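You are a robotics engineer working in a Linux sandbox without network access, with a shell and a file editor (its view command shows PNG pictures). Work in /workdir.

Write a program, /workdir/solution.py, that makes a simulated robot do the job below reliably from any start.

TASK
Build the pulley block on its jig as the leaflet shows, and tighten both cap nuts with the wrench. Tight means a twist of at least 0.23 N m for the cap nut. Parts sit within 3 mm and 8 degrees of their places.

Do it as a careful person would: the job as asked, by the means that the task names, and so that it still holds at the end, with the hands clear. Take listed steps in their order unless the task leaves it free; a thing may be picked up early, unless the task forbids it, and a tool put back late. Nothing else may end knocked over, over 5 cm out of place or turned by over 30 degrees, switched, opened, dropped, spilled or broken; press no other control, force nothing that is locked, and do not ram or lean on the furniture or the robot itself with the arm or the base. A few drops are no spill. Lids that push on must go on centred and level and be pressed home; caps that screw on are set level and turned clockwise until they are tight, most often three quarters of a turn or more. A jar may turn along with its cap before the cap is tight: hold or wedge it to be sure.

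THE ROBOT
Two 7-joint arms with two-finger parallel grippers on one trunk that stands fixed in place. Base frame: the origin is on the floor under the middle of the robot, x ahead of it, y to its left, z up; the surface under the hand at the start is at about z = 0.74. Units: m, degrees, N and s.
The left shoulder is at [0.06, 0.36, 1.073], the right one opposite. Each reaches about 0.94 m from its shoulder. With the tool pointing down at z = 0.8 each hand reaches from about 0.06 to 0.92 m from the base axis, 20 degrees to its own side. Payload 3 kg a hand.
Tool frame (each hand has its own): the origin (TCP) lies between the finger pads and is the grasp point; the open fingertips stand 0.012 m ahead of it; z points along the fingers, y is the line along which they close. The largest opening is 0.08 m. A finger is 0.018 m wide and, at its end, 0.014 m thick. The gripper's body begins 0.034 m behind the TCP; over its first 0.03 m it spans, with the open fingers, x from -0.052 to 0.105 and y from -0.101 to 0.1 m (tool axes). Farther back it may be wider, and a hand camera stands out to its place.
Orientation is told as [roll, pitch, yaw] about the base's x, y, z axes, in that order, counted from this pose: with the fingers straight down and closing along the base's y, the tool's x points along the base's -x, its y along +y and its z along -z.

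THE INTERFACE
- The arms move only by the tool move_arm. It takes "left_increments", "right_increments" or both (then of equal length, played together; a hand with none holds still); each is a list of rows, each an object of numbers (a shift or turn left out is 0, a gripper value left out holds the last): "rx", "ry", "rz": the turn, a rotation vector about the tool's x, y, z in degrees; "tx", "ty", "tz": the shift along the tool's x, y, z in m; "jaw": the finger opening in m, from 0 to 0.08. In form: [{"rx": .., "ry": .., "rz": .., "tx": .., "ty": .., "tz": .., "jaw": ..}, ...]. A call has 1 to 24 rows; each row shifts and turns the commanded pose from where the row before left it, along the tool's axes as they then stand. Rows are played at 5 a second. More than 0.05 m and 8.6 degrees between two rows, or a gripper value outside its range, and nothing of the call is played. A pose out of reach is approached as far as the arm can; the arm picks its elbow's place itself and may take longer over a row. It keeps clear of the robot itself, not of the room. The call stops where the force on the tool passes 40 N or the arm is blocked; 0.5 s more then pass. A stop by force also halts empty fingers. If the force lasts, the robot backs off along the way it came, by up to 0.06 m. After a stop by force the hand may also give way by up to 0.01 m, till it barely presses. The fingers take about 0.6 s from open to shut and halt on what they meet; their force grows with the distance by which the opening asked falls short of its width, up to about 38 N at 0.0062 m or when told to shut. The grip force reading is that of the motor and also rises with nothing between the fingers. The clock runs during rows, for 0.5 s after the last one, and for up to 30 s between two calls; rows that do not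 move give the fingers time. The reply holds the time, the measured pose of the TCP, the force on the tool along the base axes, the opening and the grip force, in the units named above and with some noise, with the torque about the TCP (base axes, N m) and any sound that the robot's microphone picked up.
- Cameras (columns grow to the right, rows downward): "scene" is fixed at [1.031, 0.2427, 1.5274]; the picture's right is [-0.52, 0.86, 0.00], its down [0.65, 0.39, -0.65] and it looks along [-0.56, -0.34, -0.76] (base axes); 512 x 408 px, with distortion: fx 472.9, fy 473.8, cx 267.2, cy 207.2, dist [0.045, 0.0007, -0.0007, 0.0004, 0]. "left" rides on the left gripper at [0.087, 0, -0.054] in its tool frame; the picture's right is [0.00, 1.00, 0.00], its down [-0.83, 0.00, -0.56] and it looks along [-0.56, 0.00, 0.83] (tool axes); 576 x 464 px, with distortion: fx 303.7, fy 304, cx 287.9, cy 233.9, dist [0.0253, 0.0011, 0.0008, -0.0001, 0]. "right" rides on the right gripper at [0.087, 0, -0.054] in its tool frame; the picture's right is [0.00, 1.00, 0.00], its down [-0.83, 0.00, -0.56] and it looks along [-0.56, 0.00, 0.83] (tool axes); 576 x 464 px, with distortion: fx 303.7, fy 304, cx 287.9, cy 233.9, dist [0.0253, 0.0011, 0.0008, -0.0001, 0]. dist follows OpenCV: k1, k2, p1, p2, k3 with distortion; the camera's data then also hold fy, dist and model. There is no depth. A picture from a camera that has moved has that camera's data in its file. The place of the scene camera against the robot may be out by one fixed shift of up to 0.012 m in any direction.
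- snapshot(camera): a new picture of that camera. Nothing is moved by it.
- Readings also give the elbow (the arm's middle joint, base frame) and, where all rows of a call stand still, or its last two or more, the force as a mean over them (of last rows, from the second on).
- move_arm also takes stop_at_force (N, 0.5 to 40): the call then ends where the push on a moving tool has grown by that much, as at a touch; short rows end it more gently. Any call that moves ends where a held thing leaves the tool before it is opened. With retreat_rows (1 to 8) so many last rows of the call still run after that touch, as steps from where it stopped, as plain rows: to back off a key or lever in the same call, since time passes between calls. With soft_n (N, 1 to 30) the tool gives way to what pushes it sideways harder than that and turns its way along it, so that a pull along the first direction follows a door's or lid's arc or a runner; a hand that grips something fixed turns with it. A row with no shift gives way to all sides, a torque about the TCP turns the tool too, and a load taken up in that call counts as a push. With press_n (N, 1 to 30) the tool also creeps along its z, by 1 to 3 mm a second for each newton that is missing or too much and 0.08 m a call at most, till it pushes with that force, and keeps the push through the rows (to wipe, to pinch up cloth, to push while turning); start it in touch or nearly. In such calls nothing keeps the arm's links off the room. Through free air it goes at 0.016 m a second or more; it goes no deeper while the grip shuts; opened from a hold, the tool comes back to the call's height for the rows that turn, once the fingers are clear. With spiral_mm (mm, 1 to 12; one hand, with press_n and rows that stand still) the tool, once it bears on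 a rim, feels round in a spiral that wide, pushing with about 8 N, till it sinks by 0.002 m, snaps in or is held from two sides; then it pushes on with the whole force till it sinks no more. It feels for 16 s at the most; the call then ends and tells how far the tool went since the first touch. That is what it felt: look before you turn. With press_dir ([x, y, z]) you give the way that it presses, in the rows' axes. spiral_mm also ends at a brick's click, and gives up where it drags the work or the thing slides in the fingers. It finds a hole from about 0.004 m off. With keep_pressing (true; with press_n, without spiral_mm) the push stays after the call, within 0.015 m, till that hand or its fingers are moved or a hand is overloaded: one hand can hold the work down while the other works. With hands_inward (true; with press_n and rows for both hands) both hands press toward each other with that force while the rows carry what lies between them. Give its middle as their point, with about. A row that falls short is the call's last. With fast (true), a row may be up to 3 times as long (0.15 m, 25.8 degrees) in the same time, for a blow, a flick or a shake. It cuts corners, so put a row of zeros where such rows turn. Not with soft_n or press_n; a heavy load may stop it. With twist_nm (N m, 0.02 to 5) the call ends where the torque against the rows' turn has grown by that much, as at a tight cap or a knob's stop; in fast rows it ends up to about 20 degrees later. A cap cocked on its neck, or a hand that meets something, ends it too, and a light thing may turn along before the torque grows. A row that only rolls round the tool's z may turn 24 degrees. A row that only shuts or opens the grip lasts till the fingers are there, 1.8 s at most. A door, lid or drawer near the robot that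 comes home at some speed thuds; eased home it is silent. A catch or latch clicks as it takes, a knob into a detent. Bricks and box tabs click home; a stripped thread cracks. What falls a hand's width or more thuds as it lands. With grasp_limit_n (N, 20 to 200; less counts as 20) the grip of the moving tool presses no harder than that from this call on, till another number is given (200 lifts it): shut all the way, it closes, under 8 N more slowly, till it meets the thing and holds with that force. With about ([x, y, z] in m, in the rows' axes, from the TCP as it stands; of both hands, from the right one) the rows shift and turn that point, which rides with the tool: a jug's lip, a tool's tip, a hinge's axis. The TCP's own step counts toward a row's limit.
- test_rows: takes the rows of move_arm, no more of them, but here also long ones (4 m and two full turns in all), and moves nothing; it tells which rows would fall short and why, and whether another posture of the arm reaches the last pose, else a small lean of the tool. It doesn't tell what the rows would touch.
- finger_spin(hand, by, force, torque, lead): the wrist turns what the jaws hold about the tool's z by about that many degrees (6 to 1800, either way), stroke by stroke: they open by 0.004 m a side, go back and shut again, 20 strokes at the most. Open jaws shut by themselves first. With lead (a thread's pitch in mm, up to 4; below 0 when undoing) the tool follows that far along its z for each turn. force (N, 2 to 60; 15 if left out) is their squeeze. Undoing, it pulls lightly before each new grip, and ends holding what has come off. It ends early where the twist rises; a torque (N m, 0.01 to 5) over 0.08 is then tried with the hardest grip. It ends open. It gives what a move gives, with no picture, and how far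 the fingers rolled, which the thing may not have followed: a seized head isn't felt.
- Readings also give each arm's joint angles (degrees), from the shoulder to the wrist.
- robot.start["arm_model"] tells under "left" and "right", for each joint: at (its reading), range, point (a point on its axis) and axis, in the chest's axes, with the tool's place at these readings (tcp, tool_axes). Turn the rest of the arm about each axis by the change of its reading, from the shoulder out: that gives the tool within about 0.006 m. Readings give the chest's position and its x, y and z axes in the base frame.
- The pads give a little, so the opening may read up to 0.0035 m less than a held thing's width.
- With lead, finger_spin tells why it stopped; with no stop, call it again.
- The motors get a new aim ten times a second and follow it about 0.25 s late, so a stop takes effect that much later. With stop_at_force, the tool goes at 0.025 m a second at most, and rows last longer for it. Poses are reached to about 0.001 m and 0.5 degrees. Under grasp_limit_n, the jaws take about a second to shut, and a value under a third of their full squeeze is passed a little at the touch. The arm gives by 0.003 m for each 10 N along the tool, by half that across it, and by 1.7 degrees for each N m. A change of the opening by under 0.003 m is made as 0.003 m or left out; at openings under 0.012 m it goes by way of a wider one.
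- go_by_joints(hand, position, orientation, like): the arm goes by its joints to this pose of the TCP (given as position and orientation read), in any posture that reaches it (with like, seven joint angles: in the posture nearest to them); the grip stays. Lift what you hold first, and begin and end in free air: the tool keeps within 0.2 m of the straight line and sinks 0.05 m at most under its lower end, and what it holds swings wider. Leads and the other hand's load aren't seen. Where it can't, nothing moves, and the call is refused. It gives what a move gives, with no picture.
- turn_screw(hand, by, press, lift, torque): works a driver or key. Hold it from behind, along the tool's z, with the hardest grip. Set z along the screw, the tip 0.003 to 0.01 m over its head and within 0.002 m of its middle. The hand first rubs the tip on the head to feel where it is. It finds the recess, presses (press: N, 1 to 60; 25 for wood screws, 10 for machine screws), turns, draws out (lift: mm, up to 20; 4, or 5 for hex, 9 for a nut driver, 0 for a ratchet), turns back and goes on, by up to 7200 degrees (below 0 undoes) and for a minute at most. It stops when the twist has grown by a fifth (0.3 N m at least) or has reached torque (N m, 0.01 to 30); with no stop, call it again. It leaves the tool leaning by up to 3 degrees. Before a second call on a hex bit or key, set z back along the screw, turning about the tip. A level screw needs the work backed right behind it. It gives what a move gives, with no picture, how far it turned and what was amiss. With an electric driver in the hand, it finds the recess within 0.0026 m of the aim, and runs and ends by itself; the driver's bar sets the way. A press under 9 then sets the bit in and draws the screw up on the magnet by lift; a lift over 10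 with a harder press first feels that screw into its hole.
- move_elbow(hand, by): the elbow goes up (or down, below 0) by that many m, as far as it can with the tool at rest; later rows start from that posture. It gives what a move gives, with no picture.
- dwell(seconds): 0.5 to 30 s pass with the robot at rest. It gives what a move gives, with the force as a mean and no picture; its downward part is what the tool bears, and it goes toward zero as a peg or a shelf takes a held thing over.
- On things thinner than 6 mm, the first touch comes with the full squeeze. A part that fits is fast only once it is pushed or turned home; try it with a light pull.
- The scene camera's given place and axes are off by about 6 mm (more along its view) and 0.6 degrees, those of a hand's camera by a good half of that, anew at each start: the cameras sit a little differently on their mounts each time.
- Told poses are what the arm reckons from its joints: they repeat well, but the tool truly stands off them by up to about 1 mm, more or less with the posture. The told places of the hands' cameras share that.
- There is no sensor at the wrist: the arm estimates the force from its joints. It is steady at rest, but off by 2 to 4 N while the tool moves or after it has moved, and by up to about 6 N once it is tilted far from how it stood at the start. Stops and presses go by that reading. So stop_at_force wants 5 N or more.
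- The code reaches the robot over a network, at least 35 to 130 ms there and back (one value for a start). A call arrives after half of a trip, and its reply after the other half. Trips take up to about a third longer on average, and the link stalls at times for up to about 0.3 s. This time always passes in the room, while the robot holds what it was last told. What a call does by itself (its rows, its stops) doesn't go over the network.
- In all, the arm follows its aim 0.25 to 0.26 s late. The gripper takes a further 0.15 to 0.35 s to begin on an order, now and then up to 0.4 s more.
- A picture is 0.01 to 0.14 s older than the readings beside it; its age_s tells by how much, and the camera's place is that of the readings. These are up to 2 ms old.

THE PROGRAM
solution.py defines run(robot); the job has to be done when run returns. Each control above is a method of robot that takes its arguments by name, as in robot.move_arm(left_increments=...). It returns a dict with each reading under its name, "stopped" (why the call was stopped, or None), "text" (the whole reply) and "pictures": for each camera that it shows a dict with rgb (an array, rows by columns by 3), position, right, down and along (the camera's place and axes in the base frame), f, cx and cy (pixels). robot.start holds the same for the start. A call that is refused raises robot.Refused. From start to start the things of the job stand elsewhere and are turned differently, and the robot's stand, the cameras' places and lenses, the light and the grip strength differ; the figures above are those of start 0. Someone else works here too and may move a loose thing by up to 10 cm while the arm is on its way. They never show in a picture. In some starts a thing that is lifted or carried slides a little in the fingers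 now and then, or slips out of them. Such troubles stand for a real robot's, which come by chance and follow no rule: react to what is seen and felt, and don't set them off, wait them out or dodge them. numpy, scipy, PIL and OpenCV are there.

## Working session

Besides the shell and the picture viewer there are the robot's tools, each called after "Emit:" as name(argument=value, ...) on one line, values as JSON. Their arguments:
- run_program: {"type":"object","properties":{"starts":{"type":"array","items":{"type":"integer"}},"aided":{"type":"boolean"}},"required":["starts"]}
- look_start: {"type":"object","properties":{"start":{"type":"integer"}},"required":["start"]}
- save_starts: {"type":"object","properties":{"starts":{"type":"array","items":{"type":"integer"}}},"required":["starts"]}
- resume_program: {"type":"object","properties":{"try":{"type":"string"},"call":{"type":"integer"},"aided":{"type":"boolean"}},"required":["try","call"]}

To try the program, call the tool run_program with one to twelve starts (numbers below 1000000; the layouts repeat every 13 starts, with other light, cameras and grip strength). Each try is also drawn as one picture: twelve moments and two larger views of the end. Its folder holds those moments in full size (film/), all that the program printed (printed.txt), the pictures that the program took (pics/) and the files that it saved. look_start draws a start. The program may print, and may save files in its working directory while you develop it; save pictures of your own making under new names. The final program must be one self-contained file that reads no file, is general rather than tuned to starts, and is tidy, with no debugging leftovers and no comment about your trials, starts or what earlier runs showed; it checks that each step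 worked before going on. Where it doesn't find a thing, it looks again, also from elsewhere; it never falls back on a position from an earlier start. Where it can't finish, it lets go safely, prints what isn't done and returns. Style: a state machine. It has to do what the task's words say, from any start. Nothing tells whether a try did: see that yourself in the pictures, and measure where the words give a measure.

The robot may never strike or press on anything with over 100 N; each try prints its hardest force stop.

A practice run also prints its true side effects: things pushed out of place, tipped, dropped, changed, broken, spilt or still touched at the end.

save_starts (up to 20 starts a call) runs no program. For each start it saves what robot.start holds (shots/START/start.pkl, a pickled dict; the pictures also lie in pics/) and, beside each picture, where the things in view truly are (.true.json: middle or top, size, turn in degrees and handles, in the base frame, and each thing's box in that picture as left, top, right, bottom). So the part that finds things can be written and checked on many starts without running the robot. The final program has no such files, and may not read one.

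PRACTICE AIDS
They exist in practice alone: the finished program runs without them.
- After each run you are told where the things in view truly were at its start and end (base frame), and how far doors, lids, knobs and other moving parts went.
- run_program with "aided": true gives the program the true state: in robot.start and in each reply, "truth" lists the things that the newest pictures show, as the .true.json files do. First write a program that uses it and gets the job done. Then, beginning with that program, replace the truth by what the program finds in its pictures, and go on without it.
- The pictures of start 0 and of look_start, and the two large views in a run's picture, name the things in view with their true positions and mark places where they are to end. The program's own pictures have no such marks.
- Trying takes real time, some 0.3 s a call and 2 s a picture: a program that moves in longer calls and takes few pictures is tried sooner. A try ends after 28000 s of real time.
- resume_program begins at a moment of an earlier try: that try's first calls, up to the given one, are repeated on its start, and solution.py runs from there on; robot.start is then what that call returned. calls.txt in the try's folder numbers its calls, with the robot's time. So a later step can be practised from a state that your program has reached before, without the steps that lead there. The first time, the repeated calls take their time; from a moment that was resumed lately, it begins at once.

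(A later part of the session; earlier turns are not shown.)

```bash
cd /workdir; cat src/f_bench.py dev/hook.py dev/e10.py dev/lib.py
```

```text
# ---------------------------------------------------------------------------
# What stands where
# ---------------------------------------------------------------------------

class Relief:
    """The heights of everything on the table, for keeping the hands clear of it."""

    def __init__(self, ground, bodies):
        heights = np.zeros_like(ground)
        solids = [apply(pose, corners) for shape, pose in bodies for corners in shape.corners]
        for points in sorted(solids, key=lambda points: points[:, 2].max()):
            outline = cv2.convexHull(np.rint((points[:, :2] - AREA[0]) / MM).astype(np.int32))
            cv2.fillConvexPoly(heights, outline, float(points[:, 2].max() - TABLE))
        heights = np.maximum(heights, ground)
        self.tight, self.roomy = (
            TABLE + cv2.dilate(heights + (heights > 0) * np.float32(over),
                               cv2.getStructuringElement(cv2.MORPH_ELLIPSE, (across, across)))
            for over, across in ((1.5 * MM, 3), (6 * MM, 15)))

    def under(self, points, roomy=False):
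        """How far each point lies under the top of what stands there."""
        heights = self.roomy if roomy else self.tight
        cells = ((points[..., :2] - AREA[0].astype(np.float32)) / MM + 0.5).astype(np.int32)
        return heights[np.clip(cells[..., 1], 0, len(heights) - 1),
                       np.clip(cells[..., 0], 0, heights.shape[1] - 1)] - points[..., 2]

    def lift(self, tools, points, roomy=False):
        """How far each pose has to be raised so that all these points of the hand are clear."""
        placed = apply(tools.astype(np.float32), points.astype(np.float32))
        return self.under(placed, roomy).max(1).astype(float)


def leaflet_ground(leaflet, margin):
    """The heights of the leaflet on its stand."""
    grid = level_grid(MM)
    x, y, _ = np.moveaxis(apply(inverse(leaflet), np.dstack([grid, grid[..., 0] * 0])), -1, 0)
    covered = (abs(x) < 0.21 + margin) & (y > -margin - 2 * MM) & (y < 0.2 + margin)
    return (covered * np.clip(6 * MM + 1.72 * (y + margin), 6 * MM, 0.27)).astype(np.float32)


def awkwardness(arm, tools, relief):
    """How hard the arm finds each pose: inf if it is out of reach or a link would hit something."""
    cost, elbows, wrists = arm.chain.solve(tools)
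    spine = np.stack([wrists + share * (elbows - wrists) for share in (0, 0.2, 0.4, 0.7)], 1)
    links = (spine[:, :, None] + AROUND_LINK).reshape(len(tools), -1, 3)
    return np.where(relief.under(links, roomy=True).max(1) > 0, np.inf, cost)


def viewpoint(arm, target, distance, relief, yaw, pitch):
    """The pose from which an arm best sees a point, and its cost.

    The wishes are a yaw, counted from the arm's bearing, and a pitch that steepens the view.
    """
    bearing = arm.chain.bearing(shift(*target)[None])[0]
    options = np.array(list(itertools.product(range(-75, 181, 15), (-30, -15, 0, 15, 30))))
    back = inverse(CAMERA_MOUNT @ turn(x=5) @ shift(z=distance))[:3, 3]
    tools = np.array([turn(z=bearing + a) @ DOWN @ turn(y=b) for a, b in options])
    tools[:, :3, 3] = target + tools[:, :3, :3] @ (CAMERA_MOUNT @ turn(x=5))[:3, :3] @ back
    cost = awkwardness(arm, tools, relief) + abs(options - [yaw, pitch]) @ [1 / 40, 1 / 20]
    cost[relief.lift(tools, hand_points(WIDE_OPEN), roomy=True) > -15 * MM] = np.inf
    return tools[np.argmin(cost)], cost.min()


# ---- dev hook ----
import pickle as _pk, time as _tm, traceback as _tb
_log = open('log.txt', 'w'); _n = [0]; _tag = ['']
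def LOG(*a):
    with np.printoptions(precision=4, suppress=True, linewidth=200):
        print(*[round(x, 4) if isinstance(x, float) else x for x in a], file=_log, flush=True)
def P6(T):
    return '(%.1f %.1f %.1f y%.1f t%.1f)' % (*(T[:3, 3] * 1000 - [0, 0, 740]), heading(T[:, 0]), tilt_of(T))
_View_init = View.__init__
def _vinit(self, picture, camera, tool=None, opening=None):
    _View_init(self, picture, camera, tool, opening); self.n = _n[0]
    p = {k: v for k, v in picture.items() if k != 'rgb'}
    p['png'] = cv2.imencode('.png', np.asarray(picture['rgb']))[1]
    _pk.dump(dict(pic=p, camera=camera, tool=tool, opening=opening, tag=_tag[0], truth=_truth[0]), open('v%03d.pkl' % _n[0], 'wb')); _n[0] += 1
View.__init__ = _vinit
_truth = [None]
class _Robot:
    def __init__(s, r): s._r = r
    def __getattr__(s, k): return getattr(s._r, k)
    def snapshot(s, **kw):
        r = s._r.snapshot(**kw); _truth[0] = r.get('truth'); return r
def run(robot):
    robot=_Robot(robot)
    readings=dict(robot.start); arms=[Arm(robot,s,readings) for s in ('left','right')]
    for arm in arms:
        up=shift(z=arm.home[2,3]-arm.aim[2,3])@arm.aim
        arm.follow(paced([arm.aim,up])+paced([up,arm.home]))
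    pic=robot.snapshot(camera='scene')['pictures']['scene']; v=View(pic,told_camera(pic))
    jig=find_jig([v]); leaflet=find_leaflet([v],jig); LOG(P6(jig),P6(leaflet))
    relief=Relief(leaflet_ground(leaflet,0.025),[(JIG,jig)])
    for arm in arms:
        views=[]; _tag[0]='cal '+arm.side
        for yaw,jaw in ((-45,0.08),(5,0.055),(55,0.035),(105,0.08)):
            T,c=viewpoint(arm,apply(jig,[0,0,0.03]),0.19,relief,yaw,0); LOG(arm.side,P6(T),c)
            arm.travel(T,relief,jaw=jaw); arm.call('dwell',seconds=0.5); views.append(arm.look()); LOG(arm.read('joint angles'),arm.read('elbow'))
        arm.mount,arm.jig,sh=calibrate(views,jig); LOG('cal',step_between(CAMERA_MOUNT,arm.mount)*[1e3,1e3,1e3,1,1,1],P6(arm.jig),sh); jig=arm.jig
        if arm is arms[0]: arm.travel(arm.home,relief)
    _tag[0]='survey'
    for x,y in ((.3,-.02),(.12,-.02),(-.06,-.02),(-.24,-.02),(-.24,-.19),(-.06,-.19),(.12,-.19),(.3,-.19)):
        opts=[(viewpoint(a,apply(jig,[x,y,0]),0.27,relief,10,15),a) for a in arms]
        (T,c),a=min(opts,key=lambda o:o[0][1]+2.0*(o[1] is not arm))
        if a is not arm: arm.travel(arm.home,relief); arm=a
        LOG(arm.side,P6(T),c)
        arm.travel(T,relief); arm.call('dwell',seconds=0.5); arm.look(); LOG(arm.read('joint angles'),arm.read('elbow'))
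    _pk.dump(dict(jig=jig,leaflet=leaflet),open('state.pkl','wb'))
"""Loads the source parts for offline work."""
import glob, pickle, json, sys, time
for _f in sorted(glob.glob('/workdir/src/[a-y]_*.py')):
    exec(compile(open(_f).read(), _f, 'exec'))
def read_tool(rd,h):
    return pose_of(Rotation.from_euler('xyz',rd[h+'_orientation'],degrees=True).as_matrix()@np.diag([-1.,1,-1]), rd[h+'_position'])
def overlay(view, bodies, f=3, box=None, screens=None, pad=25):
    px=[visible_edges(view,s,p,view.fingers() if screens is None else screens)[1] for s,p in bodies]
    allp=np.vstack(px)
    if box is None:
        if not len(allp): return np.zeros((10,10,3),np.uint8)
        lo=np.maximum(allp.min(0)-pad,0).astype(int); hi=np.minimum(allp.max(0)+pad,view.size).astype(int)
    else: lo,hi=np.array(box[:2]),np.array(box[2:])
    im=cv2.resize(view.rgb[lo[1]:hi[1],lo[0]:hi[0]].astype(np.uint8),None,fx=f,fy=f,interpolation=cv2.INTER_CUBIC)
    cols=[(0,255,0),(0,255,255),(255,0,255),(255,255,255),(60,120,255)]
    for k,p in enumerate(px):
        for q in p: cv2.circle(im,tuple(np.round(((q-lo+0.5)*f-0.5)*16).astype(int).tolist()),int(16*(1.0 if f>=2 else 0.6)),cols[k%5],-1,cv2.LINE_AA,4)
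    return im[::-1,::-1]
def sheet(ims, path='/tmp/b.png', W=1700):
    rows=[];cur=[];w=0
    for im in ims:
        im=im[:,:W]
        if w+im.shape[1]>W: rows.append(cur);cur=[];w=0
        cur.append(im);w+=im.shape[1]
    rows.append(cur); out=[]
    for r in rows:
        h=max(i.shape[0] for i in r); o=np.zeros((h,W,3),np.uint8);x=0
        for i in r: o[:i.shape[0],x:x+i.shape[1]]=i; x+=i.shape[1]
        out.append(o)
    cv2.imwrite(path,np.vstack(out)[:,:,::-1])
NOMINAL = pose_of(np.column_stack([[0,1,0],[-0.82708,0,-0.56208],[-0.56208,0,0.82708]]), (0.0875,0,-0.054))
def load_run4(mount):
    import re
    V=[]
    for l in open('/workdir/runs/004_start0/printed.txt'):
        m=re.match(r'v(\d+) \S+ (\[.*?\]) (\[.*?\])',l)
        if m:
            p=pickle.load(open('/workdir/runs/004_start0/v%02d.pkl'%int(m[1]),'rb'))['pic']
            tool=pose_of(told_camera(p)[:3,:3]@NOMINAL[:3,:3].T, eval(m[2]))
            V.append(View(p,tool@mount,tool,0.08))
    return V
np.set_printoptions(precision=4,suppress=True,linewidth=160)
def topdown(v,x0,x1,y0,y1,z,res=0.25e-3,T=EYE,grid=0.01):
    xs=np.arange(x0,x1,res); ys=np.arange(y1,y0,-res)
    P=np.stack([*np.meshgrid(xs,ys),np.full((len(ys),len(xs)),z)],-1)
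    im=cv2.remap(v.rgb,v.project(apply(T,P)).astype(np.float32),None,cv2.INTER_CUBIC).clip(0,255).astype(np.uint8)
    if grid:
        for x in np.arange(np.ceil(x0/grid)*grid,x1,grid):
            for y in np.arange(np.ceil(y0/grid)*grid,y1,grid):
                c=(int(round((x-x0)/res)),int(round((y1-y)/res))); cv2.circle(im,c,1,(0,255,0),-1)
            cv2.putText(im,'%d'%round(x*1000),(int((x-x0)/res)-10,10),0,0.33,(0,255,255))
        for y in np.arange(np.ceil(y0/grid)*grid,y1,grid): cv2.putText(im,'%d'%round(y*1000),(0,int((y1-y)/res)+3),0,0.33,(0,255,255))
    return im
from scipy.optimize import least_squares
def fit_shape(build, p0, sig, V, spans=(6,4,3,2,2), verbose=True):
    """build(p dict) -> (list of (shape,pose), mount or None)"""
    names=list(p0); x=np.array([p0[k] for k in names],float); x0=x.copy(); sg=np.array([sig.get(k,sig.get('*',1.0)) for k in names])
    def allpts(x):
        bodies,mount=build(dict(zip(names,x))); out=[]
        for v,eye in zip(V,eyes):
            cam=v.camera if mount is None else v.tool@mount
            for s,p in bodies:
                p=p(v) if callable(p) else p
                pts,ways=s.edges(apply(inverse(p),eye)); out.append((v,cam,s,p,pts,ways))
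        return out
    for span in spans:
        bodies,mount=build(dict(zip(names,x)))
        if mount is not None:
            for v in V: v.camera=v.tool@mount
        eyes=[v.camera[:3,3].copy() for v in V]
        meas=[]
        for v,cam,s,p,pts,ways in allpts(x):
            P=apply(p,pts); px=v.project(P); runs=v.project(apply(p,pts+ways*MM))-px
            keep=v.inside(px)&(np.linalg.norm(runs,axis=1)>0.1)
            others=[(s2,p2(v) if callable(p2) else p2) for s2,p2 in bodies]
            keep[keep]=~hidden(P[keep],cam[:3,3],others+([] if callable(bodies[0][1]) else v.fingers()))
            if not keep.any(): meas.append((keep,np.zeros((0,2)),np.zeros(0),np.zeros(0))); continue
            n=unit(runs[keep,::-1]*[1,-1]); off,cl=nearest_edges(v,px[keep],n,span)
            meas.append((keep,n,(px[keep]*n).sum(1)+off,cl))
        def res(x):
            r=[]
            for (v,cam,s,p,pts,ways),(k,n,a,c) in zip(allpts(x),meas):
                r.append((v.pixels(apply(inverse(cam)@p,pts[k]))*n).sum(1)-a if len(k)==len(pts) else np.full(len(a),np.nan))
            return np.concatenate(r)
        r=res(x); cl=np.concatenate([m[3] for m in meas]); J=[]
        for i in range(len(x)):
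            e=np.zeros(len(x)); e[i]=1e-4
            d=(res(x+e)-r)/1e-4
            if not np.isfinite(d).all() or abs(d).max()>100: d=(r-res(x-e))/1e-4
            J.append(np.where(np.isfinite(d)&(abs(d)<100),d,0))
        J=np.array(J).T; st=np.zeros(len(x))
        for wd in (span,span/2,span/3,span/4):
            w=cl/(1+((r+J@st)/wd)**2)**2
            H=J.T*w@J+np.diag(1/sg**2)
            st=-np.linalg.solve(H,J.T@(w*r)+(x-x0)/sg**2)
        x=x+st
    if verbose: print({k:round(float(a),2) for k,a in zip(names,x)}, 'share %.2f'%np.mean(cl*np.exp(-.5*(r+J@st)**2)), 'rms %.2f'%np.sqrt((w*(r+J@st)**2).sum()/w.sum()))
    return dict(zip(names,x))
def load_view(f,mount=NOMINAL):
    d=pickle.load(open(f,'rb')); p=d['pic']; h=d['hand']
    tool=pose_of(told_camera(p)[:3,:3]@NOMINAL[:3,:3].T, d['rd'][h+'_position'])
    return View(p,tool@mount,tool,d['rd'][h+'_width'])

def colour_image(v):
    c=v.colours; im=np.zeros_like(v.rgb)
    for k,col in (('not wood',(0,90,0)),('grey',(90,90,160)),('pale',(255,255,255)),('black',(0,200,255)),('yellow',(255,220,0)),('red',(255,0,0))):
        im=im*(1-c[k][...,None])+c[k][...,None]*np.array(col)
    return im.astype(np.uint8)
```

Emit:
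run_program(starts=[0,4], aided=true)

```text
start 0: the program ran to its end; ended at 98 s after 55 calls; force stops 0; side effects: none; picture: runs/012_start0/film.png
truly, at the start (base frame, m): long axle sleeve middle [0.744, -0.045, 0.758], turned -119.0 degrees; nylon sheave middle [0.797, -0.117, 0.748], turned 146.0 degrees; short collar middle [0.448, -0.115, 0.746], turned 88.0 degrees; nylon sheave middle [0.747, 0.024, 0.748], turned -42.0 degrees; short collar middle [0.54, -0.184, 0.746], turned -81.0 degrees; divider disc middle [0.451, 0.032, 0.751], turned -180.0 degrees; cheek plate middle [0.34, 0.035, 0.752], turned 180.0 degrees; lifting hook middle [0.577, 0.025, 0.747], turned 79.0 degrees; cap nut middle [0.505, 0.093, 0.748], turned -44.0 degrees; cap nut middle [0.832, -0.033, 0.748], turned 145.0 degrees; leaflet middle [0.606, -0.341, 0.873], turned 175.0 degrees; wrench middle [0.385, -0.19, 0.755], turned -180.0 degrees; ignition lead boot middle [0.565, -0.563, 0.747], turned 180.0 degrees; ignition lead boot middle [0.625, -0.563, 0.747], turned 180.0 degrees
truly, at the end (base frame, m): long axle sleeve middle [0.744, -0.045, 0.758], turned -119.0 degrees; nylon sheave middle [0.797, -0.117, 0.748], turned 146.0 degrees; short collar middle [0.448, -0.115, 0.746], turned 88.0 degrees; nylon sheave middle [0.747, 0.024, 0.748], turned -42.0 degrees; short collar middle [0.54, -0.184, 0.746], turned -81.0 degrees; divider disc middle [0.451, 0.032, 0.751], turned -180.0 degrees; cheek plate middle [0.34, 0.035, 0.752], turned 180.0 degrees; lifting hook middle [0.577, 0.025, 0.747], turned 79.0 degrees; cap nut middle [0.505, 0.093, 0.748], turned -44.0 degrees; cap nut middle [0.832, -0.033, 0.748], turned 145.0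 degrees; wrench middle [0.385, -0.19, 0.755], turned -180.0 degrees

start 4: the program ran to its end; ended at 103 s after 57 calls; force stops 0; side effects: none; picture: runs/012_start4/film.png
truly, at the start (base frame, m): long axle sleeve middle [0.804, -0.213, 0.758], turned 37.0 degrees; nylon sheave middle [0.693, -0.075, 0.748], turned -41.0 degrees; short collar middle [0.641, -0.191, 0.746], turned -6.0 degrees; nylon sheave middle [0.579, -0.208, 0.748], turned 175.0 degrees; short collar middle [0.626, -0.115, 0.746], turned 174.0 degrees; divider disc middle [0.699, -0.297, 0.741], turned -68.0 degrees; cheek plate middle [0.615, -0.41, 0.752], turned -90.0 degrees; lifting hook middle [0.759, -0.423, 0.747], turned 107.0 degrees; cap nut middle [0.745, 0.162, 0.748], turned -106.0 degrees; cap nut middle [0.64, 0.147, 0.748], turned 94.0 degrees; blue dripper middle [0.6, 0.22, 0.754], turned -90.0 degrees; red dripper middle [0.68, 0.17, 0.754], turned -90.0 degrees; blanking cap middle [0.68, 0.29, 0.75], turned -90.0 degrees; yellow dripper middle [0.6, 0.34, 0.754], turned -90.0 degrees; wrench middle [0.84, -0.365, 0.755], turned -90.0 degrees; red dripper middle [0.68, 0.4, 0.754], turned -90.0 degrees
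truly, at the end (base frame, m): long axle sleeve middle [0.804, -0.213, 0.758], turned 37.0 degrees; nylon sheave middle [0.693, -0.075, 0.748], turned -41.0 degrees; short collar middle [0.641, -0.191, 0.746], turned -6.0 degrees; nylon sheave middle [0.579, -0.208, 0.748], turned 175.0 degrees; short collar middle [0.626, -0.115, 0.746], turned 174.0 degrees; divider disc middle [0.699, -0.297, 0.741], turned -68.0 degrees; cheek plate middle [0.615, -0.41, 0.752], turned -90.0 degrees; lifting hook middle [0.759, -0.423, 0.747], turned 107.0 degrees; cap nut middle [0.745, 0.162, 0.748], turned -106.0 degrees; cap nut middle [0.64, 0.147, 0.748], turned 94.0 degrees; wrench middle [0.84, -0.365, 0.755], turned -90.0 degrees
```

Emit:
run_program(starts=[1,2,3,5,6,7,8,9,10,11,12], aided=true)

```text
start 1: the program ran to its end; ended at 103 s after 56 calls; force stops 0; side effects: none; picture: runs/013_start1/film.png
truly, at the start (base frame, m): long axle sleeve middle [0.875, -0.053, 0.758], turned -159.0 degrees; nylon sheave middle [0.749, 0.01, 0.748], turned -25.0 degrees; short collar middle [0.545, -0.227, 0.746], turned 81.0 degrees; nylon sheave middle [0.627, -0.055, 0.748], turned 159.0 degrees; short collar middle [0.675, -0.233, 0.746], turned -40.0 degrees; divider disc middle [0.502, 0.0, 0.748], turned 175.0 degrees; cheek plate middle [0.34, 0.035, 0.752], turned 180.0 degrees; lifting hook middle [0.414, -0.098, 0.747], turned -162.0 degrees; cap nut middle [0.547, 0.092, 0.748], turned -121.0 degrees; cap nut middle [0.572, 0.044, 0.748], turned -176.0 degrees; leaflet middle [0.506, -0.37, 0.873], turned -177.0 degrees; wrench middle [0.385, -0.19, 0.755], turned -180.0 degrees
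truly, at the end (base frame, m): long axle sleeve middle [0.875, -0.053, 0.758], turned -159.0 degrees; nylon sheave middle [0.749, 0.01, 0.748], turned -25.0 degrees; short collar middle [0.545, -0.227, 0.746], turned 81.0 degrees; nylon sheave middle [0.627, -0.055, 0.748], turned 159.0 degrees; short collar middle [0.675, -0.233, 0.746], turned -40.0 degrees; divider disc middle [0.502, 0.0, 0.748], turned 175.0 degrees; cheek plate middle [0.34, 0.035, 0.752], turned 180.0 degrees; lifting hook middle [0.414, -0.098, 0.747], turned -162.0 degrees; cap nut middle [0.547, 0.092, 0.748], turned -121.0 degrees; cap nut middle [0.572, 0.044, 0.748], turned -176.0 degrees; wrench middle [0.385, -0.19, 0.755], turned -180.0 degrees

start 2: the program ran to its end; ended at 98 s after 57 calls; force stops 0; side effects: none; picture: runs/013_start2/film.png
truly, at the start (base frame, m): long axle sleeve middle [0.884, 0.157, 0.758], turned -106.0 degrees; nylon sheave middle [0.854, -0.052, 0.748], turned 88.0 degrees; short collar middle [0.802, 0.072, 0.746], turned 101.0 degrees; nylon sheave middle [0.697, 0.101, 0.748], turned -105.0 degrees; short collar middle [0.662, 0.18, 0.746], turned -130.0 degrees; divider disc middle [0.477, 0.042, 0.741], turned -172.0 degrees; cheek plate middle [0.34, 0.135, 0.752], turned 180.0 degrees; lifting hook middle [0.293, 0.019, 0.747], turned -105.0 degrees; cap nut middle [0.369, -0.024, 0.748], turned -24.0 degrees; cap nut middle [0.541, 0.17, 0.748], turned -88.0 degrees; leaflet middle [0.507, -0.271, 0.873], turned -174.0 degrees; wrench middle [0.385, -0.09, 0.755], turned -180.0 degrees; red dripper middle [0.92, 0.07, 0.754], turned 180.0 degrees
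truly, at the end (base frame, m): long axle sleeve middle [0.884, 0.157, 0.758], turned -106.0 degrees; nylon sheave middle [0.854, -0.052, 0.748], turned 88.0 degrees; short collar middle [0.802, 0.072, 0.746], turned 101.0 degrees; nylon sheave middle [0.697, 0.101, 0.748], turned -105.0 degrees; short collar middle [0.662, 0.18, 0.746], turned -130.0 degrees; divider disc middle [0.477, 0.042, 0.741], turned -172.0 degrees; cheek plate middle [0.34, 0.135, 0.752], turned 180.0 degrees; lifting hook middle [0.293, 0.019, 0.747], turned -105.0 degrees; cap nut middle [0.369, -0.024, 0.748], turned -24.0 degrees; cap nut middle [0.541, 0.17, 0.748], turned -88.0 degrees; wrench middle [0.385, -0.09, 0.755], turned -180.0 degrees

start 3: the program ran to its end; ended at 98 s after 57 calls; force stops 0; side effects: none; picture: runs/013_start3/film.png
truly, at the start (base frame, m): long axle sleeve middle [0.722, 0.214, 0.758], turned 71.0 degrees; nylon sheave middle [0.592, 0.149, 0.748], turned -110.0 degrees; short collar middle [0.586, -0.047, 0.746], turned -149.0 degrees; nylon sheave middle [0.831, 0.2, 0.748], turned 38.0 degrees; short collar middle [0.566, 0.223, 0.746], turned -124.0 degrees; divider disc middle [0.416, 0.146, 0.748], turned 180.0 degrees; cheek plate middle [0.263, 0.148, 0.749], turned -179.0 degrees; lifting hook middle [0.429, 0.053, 0.747], turned 0.0 degrees; cap nut middle [0.753, 0.027, 0.748], turned 13.0 degrees; cap nut middle [0.848, -0.003, 0.748], turned 90.0 degrees; leaflet middle [0.429, -0.204, 0.873], turned -174.0 degrees; wrench middle [0.335, -0.04, 0.755], turned -180.0 degrees
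truly, at the end (base frame, m): long axle sleeve middle [0.722, 0.214, 0.758], turned 71.0 degrees; nylon sheave middle [0.592, 0.149, 0.748], turned -110.0 degrees; short collar middle [0.586, -0.047, 0.746], turned -149.0 degrees; nylon sheave middle [0.831, 0.2, 0.748], turned 38.0 degrees; short collar middle [0.566, 0.223, 0.746], turned -124.0 degrees; divider disc middle [0.416, 0.146, 0.748], turned 180.0 degrees; cheek plate middle [0.263, 0.148, 0.749], turned -179.0 degrees; lifting hook middle [0.429, 0.053, 0.747], turned 0.0 degrees; cap nut middle [0.753, 0.027, 0.748], turned 13.0 degrees; cap nut middle [0.848, -0.003, 0.748], turned 90.0 degrees; wrench middle [0.335, -0.04, 0.755], turned -180.0 degrees; leaflet middle [0.429, -0.204, 0.873], turned -174.0 degrees

start 5: the program ran to its end; ended at 100 s after 55 calls; force stops 0; side effects: none; picture: runs/013_start5/film.png
truly, at the start (base frame, m): long axle sleeve middle [0.416, -0.078, 0.758], turned 81.0 degrees; nylon sheave middle [0.768, -0.139, 0.748], turned -72.0 degrees; short collar middle [0.835, -0.1, 0.746], turned 176.0 degrees; nylon sheave middle [0.75, 0.05, 0.748], turned -40.0 degrees; short collar middle [0.542, -0.169, 0.746], turned -31.0 degrees; divider disc middle [0.554, -0.023, 0.741], turned -162.0 degrees; cheek plate middle [0.331, 0.073, 0.748], turned -179.0 degrees; lifting hook middle [0.328, -0.08, 0.747], turned -93.0 degrees; cap nut middle [0.67, -0.009, 0.748], turned 112.0 degrees; cap nut middle [0.617, 0.027, 0.748], turned 14.0 degrees; leaflet middle [0.501, -0.372, 0.873], turned -175.0 degrees; wrench middle [0.385, -0.19, 0.755], turned -180.0 degrees
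truly, at the end (base frame, m): long axle sleeve middle [0.416, -0.078, 0.758], turned 81.0 degrees; nylon sheave middle [0.768, -0.139, 0.748], turned -72.0 degrees; short collar middle [0.835, -0.1, 0.746], turned 176.0 degrees; nylon sheave middle [0.75, 0.05, 0.748], turned -40.0 degrees; short collar middle [0.542, -0.169, 0.746], turned -31.0 degrees; divider disc middle [0.554, -0.023, 0.741], turned -162.0 degrees; cheek plate middle [0.331, 0.073, 0.748], turned -179.0 degrees; lifting hook middle [0.328, -0.08, 0.747], turned -93.0 degrees; cap nut middle [0.67, -0.009, 0.748], turned 112.0 degrees; cap nut middle [0.617, 0.027, 0.748], turned 14.0 degrees; wrench middle [0.385, -0.19, 0.755], turned -180.0 degrees

start 6: the program ran to its end; ended at 98 s after 56 calls; force stops 0; side effects: none; picture: runs/013_start6/film.png
truly, at the start (base frame, m): long axle sleeve middle [0.729, -0.012, 0.758], turned -113.0 degrees; nylon sheave middle [0.806, 0.119, 0.748], turned 31.0 degrees; short collar middle [0.711, 0.082, 0.746], turned 77.0 degrees; nylon sheave middle [0.529, 0.218, 0.748], turned -79.0 degrees; short collar middle [0.487, -0.035, 0.746], turned -31.0 degrees; divider disc middle [0.446, 0.22, 0.748], turned -175.0 degrees; cheek plate middle [0.289, 0.182, 0.752], turned -178.0 degrees; lifting hook middle [0.288, 0.059, 0.747], turned -29.0 degrees; cap nut middle [0.607, -0.039, 0.748], turned -71.0 degrees; cap nut middle [0.624, 0.136, 0.748], turned -13.0 degrees; leaflet middle [0.609, -0.184, 0.873], turned -177.0 degrees; wrench middle [0.335, -0.04, 0.755], turned -180.0 degrees
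truly, at the end (base frame, m): long axle sleeve middle [0.729, -0.012, 0.758], turned -113.0 degrees; nylon sheave middle [0.806, 0.119, 0.748], turned 31.0 degrees; short collar middle [0.711, 0.082, 0.746], turned 77.0 degrees; nylon sheave middle [0.529, 0.218, 0.748], turned -79.0 degrees; short collar middle [0.487, -0.035, 0.746], turned -31.0 degrees; divider disc middle [0.446, 0.22, 0.748], turned -175.0 degrees; cheek plate middle [0.289, 0.182, 0.752], turned -178.0 degrees; lifting hook middle [0.288, 0.059, 0.747], turned -29.0 degrees; cap nut middle [0.607, -0.039, 0.748], turned -71.0 degrees; cap nut middle [0.624, 0.136, 0.748], turned -13.0 degrees; wrench middle [0.335, -0.04, 0.755], turned -180.0 degrees

start 7: the program ran to its end; ended at 100 s after 56 calls; force stops 0; side effects: none; picture: runs/013_start7/film.png
truly, at the start (base frame, m): long axle sleeve middle [0.864, -0.035, 0.758], turned -52.0 degrees; nylon sheave middle [0.806, 0.106, 0.748], turned -110.0 degrees; short collar middle [0.686, -0.136, 0.746], turned 122.0 degrees; nylon sheave middle [0.605, 0.116, 0.748], turned 10.0 degrees; short collar middle [0.62, 0.052, 0.746], turned 162.0 degrees; divider disc middle [0.52, 0.121, 0.747], turned 175.0 degrees; cheek plate middle [0.34, 0.085, 0.752], turned 180.0 degrees; lifting hook middle [0.449, -0.004, 0.747], turned -179.0 degrees; cap nut middle [0.546, -0.027, 0.748], turned 118.0 degrees; cap nut middle [0.263, 0.146, 0.748], turned -155.0 degrees; leaflet middle [0.491, -0.289, 0.873], turned -175.0 degrees; wrench middle [0.385, -0.14, 0.755], turned -180.0 degrees
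truly, at the end (base frame, m): long axle sleeve middle [0.864, -0.035, 0.758], turned -52.0 degrees; nylon sheave middle [0.806, 0.106, 0.748], turned -110.0 degrees; short collar middle [0.686, -0.136, 0.746], turned 122.0 degrees; nylon sheave middle [0.605, 0.116, 0.748], turned 10.0 degrees; short collar middle [0.62, 0.052, 0.746], turned 162.0 degrees; divider disc middle [0.52, 0.121, 0.747], turned 175.0 degrees; cheek plate middle [0.34, 0.085, 0.752], turned 180.0 degrees; lifting hook middle [0.449, -0.004, 0.747], turned -179.0 degrees; cap nut middle [0.546, -0.027, 0.748], turned 118.0 degrees; cap nut middle [0.263, 0.146, 0.748], turned -155.0 degrees; wrench middle [0.385, -0.14, 0.755], turned -180.0 degrees; leaflet middle [0.491, -0.289, 0.873], turned -175.0 degrees

start 8: the program ran to its end; ended at 102 s after 56 calls; force stops 0; side effects: none; picture: runs/013_start8/film.png
truly, at the start (base frame, m): long axle sleeve middle [0.695, -0.076, 0.758], turned -53.0 degrees; nylon sheave middle [0.871, -0.13, 0.748], turned -174.0 degrees; short collar middle [0.559, -0.054, 0.746], turned 104.0 degrees; nylon sheave middle [0.708, -0.005, 0.748], turned -96.0 degrees; short collar middle [0.797, -0.033, 0.746], turned -149.0 degrees; divider disc middle [0.399, -0.078, 0.741], turned -178.0 degrees; cheek plate middle [0.34, 0.035, 0.752], turned 180.0 degrees; lifting hook middle [0.486, -0.086, 0.747], turned 91.0 degrees; cap nut middle [0.622, -0.064, 0.748], turned 51.0 degrees; cap nut middle [0.781, 0.034, 0.748], turned -81.0 degrees; leaflet middle [0.512, -0.333, 0.873], turned 178.0 degrees; wrench middle [0.385, -0.19, 0.755], turned -180.0 degrees
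truly, at the end (base frame, m): long axle sleeve middle [0.695, -0.076, 0.758], turned -53.0 degrees; nylon sheave middle [0.871, -0.13, 0.748], turned -174.0 degrees; short collar middle [0.559, -0.054, 0.746], turned 104.0 degrees; nylon sheave middle [0.708, -0.005, 0.748], turned -96.0 degrees; short collar middle [0.797, -0.033, 0.746], turned -149.0 degrees; divider disc middle [0.399, -0.078, 0.741], turned -178.0 degrees; cheek plate middle [0.34, 0.035, 0.752], turned 180.0 degrees; lifting hook middle [0.486, -0.086, 0.747], turned 91.0 degrees; cap nut middle [0.622, -0.064, 0.748], turned 51.0 degrees; cap nut middle [0.781, 0.034, 0.748], turned -81.0 degrees; wrench middle [0.385, -0.19, 0.755], turned -180.0 degrees; leaflet middle [0.512, -0.333, 0.873], turned 178.0 degrees

start 9: the program ran to its end; ended at 100 s after 56 calls; force stops 0; side effects: none; picture: runs/013_start9/film.png
truly, at the start (base frame, m): long axle sleeve middle [0.747, -0.154, 0.758], turned -1.0 degrees; nylon sheave middle [0.712, -0.037, 0.748], turned -111.0 degrees; short collar middle [0.81, 0.04, 0.746], turned -110.0 degrees; nylon sheave middle [0.817, -0.093, 0.748], turned 71.0 degrees; short collar middle [0.726, 0.081, 0.746], turned 134.0 degrees; divider disc middle [0.506, 0.07, 0.748], turned -178.0 degrees; cheek plate middle [0.339, -0.054, 0.742], turned -171.0 degrees; lifting hook middle [0.49, -0.088, 0.747], turned -22.0 degrees; cap nut middle [0.32, -0.128, 0.748], turned 150.0 degrees; cap nut middle [0.602, 0.028, 0.748], turned 12.0 degrees; leaflet middle [0.584, -0.365, 0.873], turned -178.0 degrees; ignition lead boot middle [0.565, -0.563, 0.747], turned 180.0 degrees; ignition lead boot middle [0.625, -0.563,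 0.747], turned 180.0 degrees; wrench middle [0.385, -0.19, 0.755], turned -180.0 degrees
truly, at the end (base frame, m): long axle sleeve middle [0.747, -0.154, 0.758], turned -1.0 degrees; nylon sheave middle [0.712, -0.037, 0.748], turned -111.0 degrees; short collar middle [0.81, 0.04, 0.746], turned -110.0 degrees; nylon sheave middle [0.817, -0.093, 0.748], turned 71.0 degrees; short collar middle [0.726, 0.081, 0.746], turned 134.0 degrees; divider disc middle [0.506, 0.07, 0.748], turned -178.0 degrees; cheek plate middle [0.339, -0.054, 0.742], turned -171.0 degrees; lifting hook middle [0.49, -0.088, 0.747], turned -22.0 degrees; cap nut middle [0.32, -0.128, 0.748], turned 150.0 degrees; cap nut middle [0.602, 0.028, 0.748], turned 12.0 degrees; wrench middle [0.385, -0.19, 0.755], turned -180.0 degrees

start 10: the program ran to its end; ended at 115 s after 59 calls; force stops 0; side effects: none; picture: runs/013_start10/film.png
truly, at the start (base frame, m): long axle sleeve middle [0.747, 0.075, 0.758], turned 33.0 degrees; nylon sheave middle [0.747, 0.152, 0.748], turned 14.0 degrees; short collar middle [0.815, 0.098, 0.746], turned 77.0 degrees; nylon sheave middle [0.592, 0.091, 0.748], turned 97.0 degrees; short collar middle [0.678, 0.095, 0.746], turned -84.0 degrees; divider disc middle [0.573, 0.218, 0.749], turned 175.0 degrees; cheek plate middle [0.429, 0.184, 0.752], turned 178.0 degrees; lifting hook middle [0.469, 0.046, 0.747], turned 2.0 degrees; cap nut middle [0.854, 0.217, 0.748], turned 3.0 degrees; cap nut middle [0.899, 0.108, 0.748], turned -85.0 degrees; leaflet middle [0.618, -0.213, 0.873], turned -169.0 degrees; wrench middle [0.485, -0.04, 0.755], turned -180.0 degrees
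truly, at the end (base frame, m): long axle sleeve middle [0.747, 0.075, 0.758], turned 33.0 degrees; nylon sheave middle [0.747, 0.152, 0.748], turned 14.0 degrees; short collar middle [0.815, 0.098, 0.746], turned 77.0 degrees; nylon sheave middle [0.592, 0.091, 0.748], turned 97.0 degrees; short collar middle [0.678, 0.095, 0.746], turned -84.0 degrees; divider disc middle [0.573, 0.218, 0.749], turned 175.0 degrees; cheek plate middle [0.429, 0.184, 0.752], turned 178.0 degrees; lifting hook middle [0.469, 0.046, 0.747], turned 2.0 degrees; cap nut middle [0.854, 0.217, 0.748], turned 3.0 degrees; cap nut middle [0.899, 0.108, 0.748], turned -85.0 degrees; wrench middle [0.485, -0.04, 0.755], turned -180.0 degrees

start 11: the program crashed; ended at 99 s after 58 calls; force stops 1, the hardest at 66 N; side effects: pb cheek is still touched; picture: runs/013_start11/film.png
truly, at the start (base frame, m): long axle sleeve middle [0.64, 0.057, 0.758], turned 15.0 degrees; nylon sheave middle [0.692, -0.006, 0.748], turned -73.0 degrees; short collar middle [0.719, 0.125, 0.746], turned 142.0 degrees; nylon sheave middle [0.601, -0.116, 0.748], turned -148.0 degrees; short collar middle [0.684, -0.219, 0.746], turned 155.0 degrees; divider disc middle [0.612, -0.297, 0.751], turned -91.0 degrees; cheek plate middle [0.615, -0.41, 0.752], turned -90.0 degrees; lifting hook middle [0.718, -0.373, 0.747], turned -12.0 degrees; cap nut middle [0.56, -0.206, 0.748], turned 30.0 degrees; cap nut middle [0.561, -0.481, 0.748], turned 100.0 degrees; blue dripper middle [0.6, 0.22, 0.754], turned -90.0 degrees; red dripper middle [0.68, 0.17, 0.754], turned -90.0 degrees; yellow dripper middle [0.6, 0.34, 0.754], turned -90.0 degrees; blanking cap middle [0.68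, 0.29, 0.75], turned -90.0 degrees
truly, at the end (base frame, m): long axle sleeve middle [0.64, 0.057, 0.758], turned 15.0 degrees; nylon sheave middle [0.692, -0.006, 0.748], turned -73.0 degrees; short collar middle [0.719, 0.125, 0.746], turned 142.0 degrees; nylon sheave middle [0.601, -0.116, 0.748], turned -148.0 degrees; short collar middle [0.684, -0.219, 0.746], turned 155.0 degrees; divider disc middle [0.612, -0.297, 0.751], turned -91.0 degrees; cheek plate middle [0.613, -0.448, 0.757], turned -95.0 degrees; lifting hook middle [0.718, -0.373, 0.747], turned -12.0 degrees; cap nut middle [0.561, -0.481, 0.748], turned 100.0 degrees; red dripper middle [0.68, 0.17, 0.754], turned -90.0 degrees; wrench middle [0.84, -0.365, 0.755], turned -90.0 degrees; blue dripper middle [0.6, 0.22, 0.754], turned -90.0 degrees; blanking cap middle [0.68, 0.29, 0.75], turned -90.0 degrees; yellow dripper middle [0.6, 0.34, 0.754], turned -90.0 degrees; red dripper middle [0.68, 0.4, 0.754], turned -90.0 degrees; leaflet middle [0.997, -0.183, 0.873], turned -86.0 degrees
Traceback (most recent call last):
  File "solution.py", line 1052, in run
    arm.travel(T,relief); arm.call('dwell',seconds=0.5); arm.look(); LOG(arm.read('joint angles'),arm.read('elbow'))
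    ~~~~~~~~~~^^^^^^^^^^
  File "solution.py", line 927, in travel
    raise Hindered(self.readings["stopped"])
<run_path>.Hindered: stopped in row 8 (right hand): the force on the tool passed its limit at 66 N (the readings are from after the stop); the commanded pose is now the measured one

start 12: the program ran to its end; ended at 99 s after 57 calls; force stops 0; side effects: none; picture: runs/013_start12/film.png
truly, at the start (base frame, m): long axle sleeve middle [0.709, -0.033, 0.758], turned -6.0 degrees; nylon sheave middle [0.742, 0.046, 0.748], turned -168.0 degrees; short collar middle [0.835, 0.005, 0.746], turned 101.0 degrees; nylon sheave middle [0.527, 0.129, 0.748], turned 179.0 degrees; short collar middle [0.672, 0.123, 0.746], turned 87.0 degrees; divider disc middle [0.414, 0.185, 0.751], turned -179.0 degrees; cheek plate middle [0.289, 0.221, 0.749], turned 177.0 degrees; lifting hook middle [0.321, 0.072, 0.747], turned 110.0 degrees; cap nut middle [0.737, 0.182, 0.748], turned 69.0 degrees; cap nut middle [0.533, 0.221, 0.748], turned -102.0 degrees; leaflet middle [0.487, -0.208, 0.873], turned 179.0 degrees; red dripper middle [0.87, 0.12, 0.754], turned 180.0 degrees; blue dripper middle [0.92, 0.2, 0.754], turned 180.0 degrees; wrench middle [0.335, -0.04, 0.755], turned -180.0 degrees
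truly, at the end (base frame, m): long axle sleeve middle [0.709, -0.033, 0.758], turned -6.0 degrees; nylon sheave middle [0.742, 0.046, 0.748], turned -168.0 degrees; short collar middle [0.835, 0.005, 0.746], turned 101.0 degrees; nylon sheave middle [0.527, 0.129, 0.748], turned 179.0 degrees; short collar middle [0.672, 0.123, 0.746], turned 87.0 degrees; divider disc middle [0.414, 0.185, 0.751], turned -179.0 degrees; cheek plate middle [0.289, 0.221, 0.749], turned 177.0 degrees; lifting hook middle [0.321, 0.072, 0.747], turned 110.0 degrees; cap nut middle [0.737, 0.182, 0.748], turned 69.0 degrees; cap nut middle [0.533, 0.221, 0.748], turned -102.0 degrees; wrench middle [0.335, -0.04, 0.755], turned -180.0 degrees
```

```bash
cd /workdir; cat runs/012_start0/log.txt; cat runs/012_start4/log.txt; ls runs/012_start4; grep -h "^cal" runs/013*/log.txt; cat runs/013*/printed.txt | head -30
```

```text
(633.3 -137.6 0.0 y179.5 t0.0) (608.0 -252.0 0.0 y175.5 t0.0)
left (632.9 -132.4 141.9 y94.0 t180.0) 0.0
[35.2, 50.3, 8.1, 70.6, -7.3, 59.8, -41.8] [0.2949, 0.1799, 1.2122]
left (629.4 -134.2 141.9 y139.0 t180.0) 0.125
[41.8, 49.5, -1.2, 71.5, 1.0, 58.9, -0.5] [0.28, 0.165, 1.215]
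left (628.4 -139.3 141.9 y-161.0 t180.0) 0.125
[48.6, 50.6, -10.7, 70.6, 9.7, 59.6, 55.7] [0.2668, 0.149, 1.2111]
left (629.9 -141.5 141.9 y-131.0 t180.0) 0.4771
[51.5, 51.8, -15.4, 69.3, 13.9, 60.6, 83.9] [0.262, 0.141, 1.206]
cal [-2.8503  2.8968  8.335  -0.2697 -0.0219 -0.1874] (639.5 -130.2 0.0 y-179.8 t0.0) 0.8317
right (634.7 -128.1 141.9 y156.6 t180.0) 0.0
[9.7, 26.9, 12.9, 111.7, -9.0, 42.2, 51.2] [0.269, -0.306, 1.3179]
right (634.7 -132.1 141.9 y-158.4 t180.0) 0.125
[2.2, 27.6, 20.3, 112.1, -13.8, 42.5, 9.1] [0.274, -0.323, 1.317]
right (638.7 -135.3 141.9 y-98.4 t180.0) 0.125
[-7.1, 30.2, 30.1, 110.8, -21.4, 44.3, -46.4] [0.2838, -0.3459, 1.3099]
right (642.6 -134.4 141.9 y-53.4 t180.0) 0.0
[-15.0, 33.9, 38.9, 109.5, -28.7, 46.5, -86.9] [0.295, -0.3688, 1.299]
cal [ 0.0207 -0.4062 -0.691  -0.0517 -0.22   -0.0517] (640.2 -130.3 0.0 y-180.0 t0.0) 0.7807
right (342.5 -106.8 186.9 y-123.3 t165.0) 0.3525
[-3.2, -10.5, 47.1, 148.4, 5.1, 53.7, -17.9] [0.061, -0.3, 1.3939]
right (523.3 -107.4 186.9 y-136.5 t165.0) 0.125
[-9.0, 19.6, 40.6, 118.4, -17.6, 62.9, -1.8] [0.2311, -0.3329, 1.3499]
right (703.7 -107.8 186.9 y-143.7 t165.0) 0.125
[2.7, 47.4, 29.6, 71.9, -24.3, 81.6, -2.5] [0.3389, -0.306, 1.234]
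right (804.0 -157.8 164.1 y-148.1 t165.0) 1.625
[-9.5, 48.6, 31.5, 82.0, -26.3, 42.2, -4.4] [0.347, -0.3651, 1.229]
right (813.6 -0.5 164.1 y-137.9 t165.0) 1.625
[9.1, 63.8, 30.5, 52.9, -26.8, 54.9, -8.3] [0.3639, -0.2692, 1.1491]
right (670.7 26.7 181.7 y-131.8 t180.0) 0.875
[6.7, 45.4, 34.6, 81.4, -27.4, 61.4, -1.5] [0.325, -0.2811, 1.247]
right (522.5 63.3 186.9 y-122.7 t165.0) 0.125
[11.5, 37.6, 39.5, 93.2, -26.5, 74.1, 1.8] [0.2879, -0.2598, 1.284]
right (341.6 63.7 186.9 y-108.8 t165.0) 0.125
[7.5, 19.8, 52.0, 122.2, -20.8, 62.5, 1.2] [0.2049, -0.275, 1.3528]
(776.9 -89.0 0.0 y-88.8 t0.0) (894.0 -144.0 0.0 y-88.8 t0.0)
left (769.3 -55.9 136.7 y102.9 t165.0) 0.75
[31.0, 61.9, -5.1, 52.9, 18.8, 56.4, -57.0] [0.3359, 0.2029, 1.1489]
left (748.1 -71.0 136.7 y147.9 t165.0) 0.875
[43.6, 56.1, -17.5, 67.1, 19.5, 44.5, -9.1] [0.2989, 0.167, 1.184]
left (743.8 -96.6 136.7 y-167.1 t165.0) 1.0
[52.0, 65.9, -31.9, 52.9, 20.7, 56.8, 42.9] [0.29, 0.1369, 1.138]
left (746.9 -104.9 136.7 y-152.1 t165.0) 2.043
[47.5, 75.7, -33.6, 32.4, 20.0, 69.5, 61.5] [0.312, 0.153, 1.0849]
cal [-1.2394  0.8938  0.4867  0.0278  0.185   0.3214] (779.8 -110.2 0.0 y-89.9 t0.0) 0.7765
right (775.1 -107.9 141.9 y154.1 t180.0) 0.0
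[13.4, 51.0, 9.0, 69.4, -7.9, 60.4, 48.9] [0.346, -0.2791, 1.209]
right (774.9 -111.9 141.9 y-160.9 t180.0) 0.125
[8.6, 51.5, 15.9, 69.9, -14.5, 60.7, 6.8] [0.3501, -0.2939, 1.2081]
right (778.8 -115.3 141.9 y-100.9 t180.0) 0.125
[2.5, 53.8, 25.0, 68.6, -22.6, 62.2, -50.1] [0.357, -0.3121, 1.1987]
right (782.7 -114.5 141.9 y-55.9 t180.0) 0.0
[-0.7, 56.4, 31.2, 66.4, -28.8, 64.3, -93.2] [0.3628, -0.321, 1.1892]
cal [ 0.5738 -3.1908 -1.7672 -0.452   0.1031 -0.268 ] (780.2 -109.9 0.0 y-90.0 t0.0) 0.8313
right (764.7 -409.1 186.9 y-169.1 t165.0) 0.125
[-9.8, 47.9, 10.7, 66.0, -11.3, 81.6, -9.6] [0.3471, -0.3942, 1.225]
right (764.2 -228.0 186.9 y-154.5 t165.0) 0.125
[3.3, 51.0, 14.1, 61.0, -14.1, 84.0, -8.3] [0.3541, -0.3229, 1.21]
right (725.8 -77.6 181.7 y-141.1 t180.0) 0.875
[6.4, 42.1, 22.0, 81.7, -17.0, 59.6, -6.8] [0.3239, -0.2991, 1.256]
right (702.3 61.4 164.1 y-130.0 t165.0) 1.625
[12.8, 46.2, 25.3, 83.6, -19.4, 40.6, -7.9] [0.325, -0.2632, 1.2379]
right (592.3 133.6 186.9 y-122.2 t165.0) 0.125
[31.6, 55.0, 22.7, 55.9, -21.2, 87.2, -6.4] [0.301, -0.1741, 1.192]
right (593.2 -47.0 186.9 y-134.7 t165.0) 0.125
[11.3, 31.3, 23.8, 96.7, -16.3, 69.9, -4.4] [0.2781, -0.283, 1.304]
right (594.1 -227.9 186.9 y-151.2 t165.0) 0.125
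[-1.7, 19.1, 17.6, 114.1, -10.1, 62.6, -7.2] [0.2381, -0.3398, 1.346]
right (594.7 -409.3 186.9 y-170.4 t165.0) 0.125
[-12.4, 16.5, 8.5, 117.0, -6.7, 61.4, -9.9] [0.227, -0.384, 1.3531]
calls.txt
film
film.png
log.txt
pics
printed.txt
solution.py
state.pkl
v000.pkl
v001.pkl
v002.pkl
v003.pkl
v004.pkl
v005.pkl
v006.pkl
v007.pkl
v008.pkl
v009.pkl
v010.pkl
v011.pkl
v012.pkl
v013.pkl
v014.pkl
v015.pkl
v016.pkl
cal [ 2.4323 -5.7897 10.758  -0.2276  0.3458 -0.1318] (639.8 -130.4 0.0 y-179.9 t0.0) 0.8205
cal [-0.9659 -1.9106  1.673   0.2164  0.1158  0.1296] (640.2 -130.3 0.0 y-179.9 t0.0) 0.7872
cal [-2.0337  4.3129  1.0598 -0.2698  0.0424  0.2215] (739.9 19.7 0.0 y-179.8 t0.0) 0.8031
cal [ 2.0345  2.2146 -2.3302 -0.3611  0.0516  0.231 ] (740.7 19.3 0.0 y-179.9 t0.0) 0.7555
cal [ 0.1856  2.4657  4.6677 -0.1012  0.3533  0.3436] (779.7 -110.4 0.0 y-89.9 t0.0) 0.7631
cal [-2.0833 -2.916  -2.3883  0.2636  0.2401 -0.1461] (780.7 -111.0 0.0 y-89.9 t0.0) 0.808
cal [-2.4956  0.304   0.5244  0.0493  0.1917 -0.043 ] (590.0 20.0 0.0 y-179.7 t0.0) 0.7725
cal [-3.0335 -3.2038  3.476  -0.1511 -0.0108  0.216 ] (589.9 20.1 0.0 y-180.0 t0.0) 0.7973
cal [2.3631 2.6057 3.9874 0.9625 0.167  0.1588] (634.3 -38.2 0.0 y1.0 t0.0) 0.3113
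cal [-2.0709 -3.3766  3.7517 -0.3925  0.0459  0.0746] (639.9 -30.5 0.0 y179.9 t0.0) 0.7647
cal [-0.8603 -1.6445 -2.9454 -0.1421  0.2153 -0.5963] (589.9 19.7 0.0 y-179.9 t0.0) 0.8257
cal [-1.3304  1.3207 -3.3147 -0.0606 -0.0926 -0.3444] (590.0 18.3 0.0 y179.8 t0.0) 0.7897
cal [-6.5427  0.343   0.8949 -0.2249 -0.0978 -0.2323] (640.5 -129.0 0.0 y-179.6 t0.0) 0.8277
cal [ 1.1458  1.0063  6.7678 -0.0509  0.3161 -0.1725] (639.7 -129.2 0.0 y-180.0 t0.0) 0.7886
cal [-2.1103  1.377  -6.4353  0.0546  0.5141 -0.0006] (590.2 20.0 0.0 y-179.7 t0.0) 0.8369
cal [-0.8454 -0.5863  4.2321 -0.2088  0.2737  0.1829] (590.6 19.2 0.0 y-180.0 t0.0) 0.7864
cal [-1.6382  0.0066  1.8731 -0.2189  0.1742 -0.1318] (639.1 -79.6 0.0 y179.9 t0.0) 0.787
cal [ 1.844  -2.4353 -5.861  -0.1841  0.4152  0.0807] (640.0 -79.8 0.0 y179.9 t0.0) 0.7846
cal [ 3.7429 -1.0201 -2.7822 -0.3194  0.2862 -0.1562] (639.7 -130.0 0.0 y-179.8 t0.0) 0.8046
cal [ 1.5302  1.0531 -1.3206 -0.1454  0.0616  0.315 ] (639.3 -129.3 0.0 y180.0 t0.0) 0.7872
cal [-0.9438  1.9163  3.4748  0.1407  0.2622  0.1953] (639.7 -130.3 0.0 y-180.0 t0.0) 0.789
cal [ 0.1846 -2.4115 -0.1691  0.0578 -0.1491 -0.2002] (640.4 -130.3 0.0 y180.0 t0.0) 0.804
Traceback (most recent call last):
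  File "solution.py", line 1052, in run
    arm.travel(T,relief); arm.call('dwell',seconds=0.5); arm.look(); LOG(arm.read('joint angles'),arm.read('elbow'))
    ~~~~~~~~~~^^^^^^^^^^
  File "solution.py", line 927, in travel
    raise Hindered(self.readings["stopped"])
<run_path>.Hindered: stopped in row 8 (right hand): the force on the tool passed its limit at 66 N (the readings are from after the stop); the commanded pose is now the measured one
```

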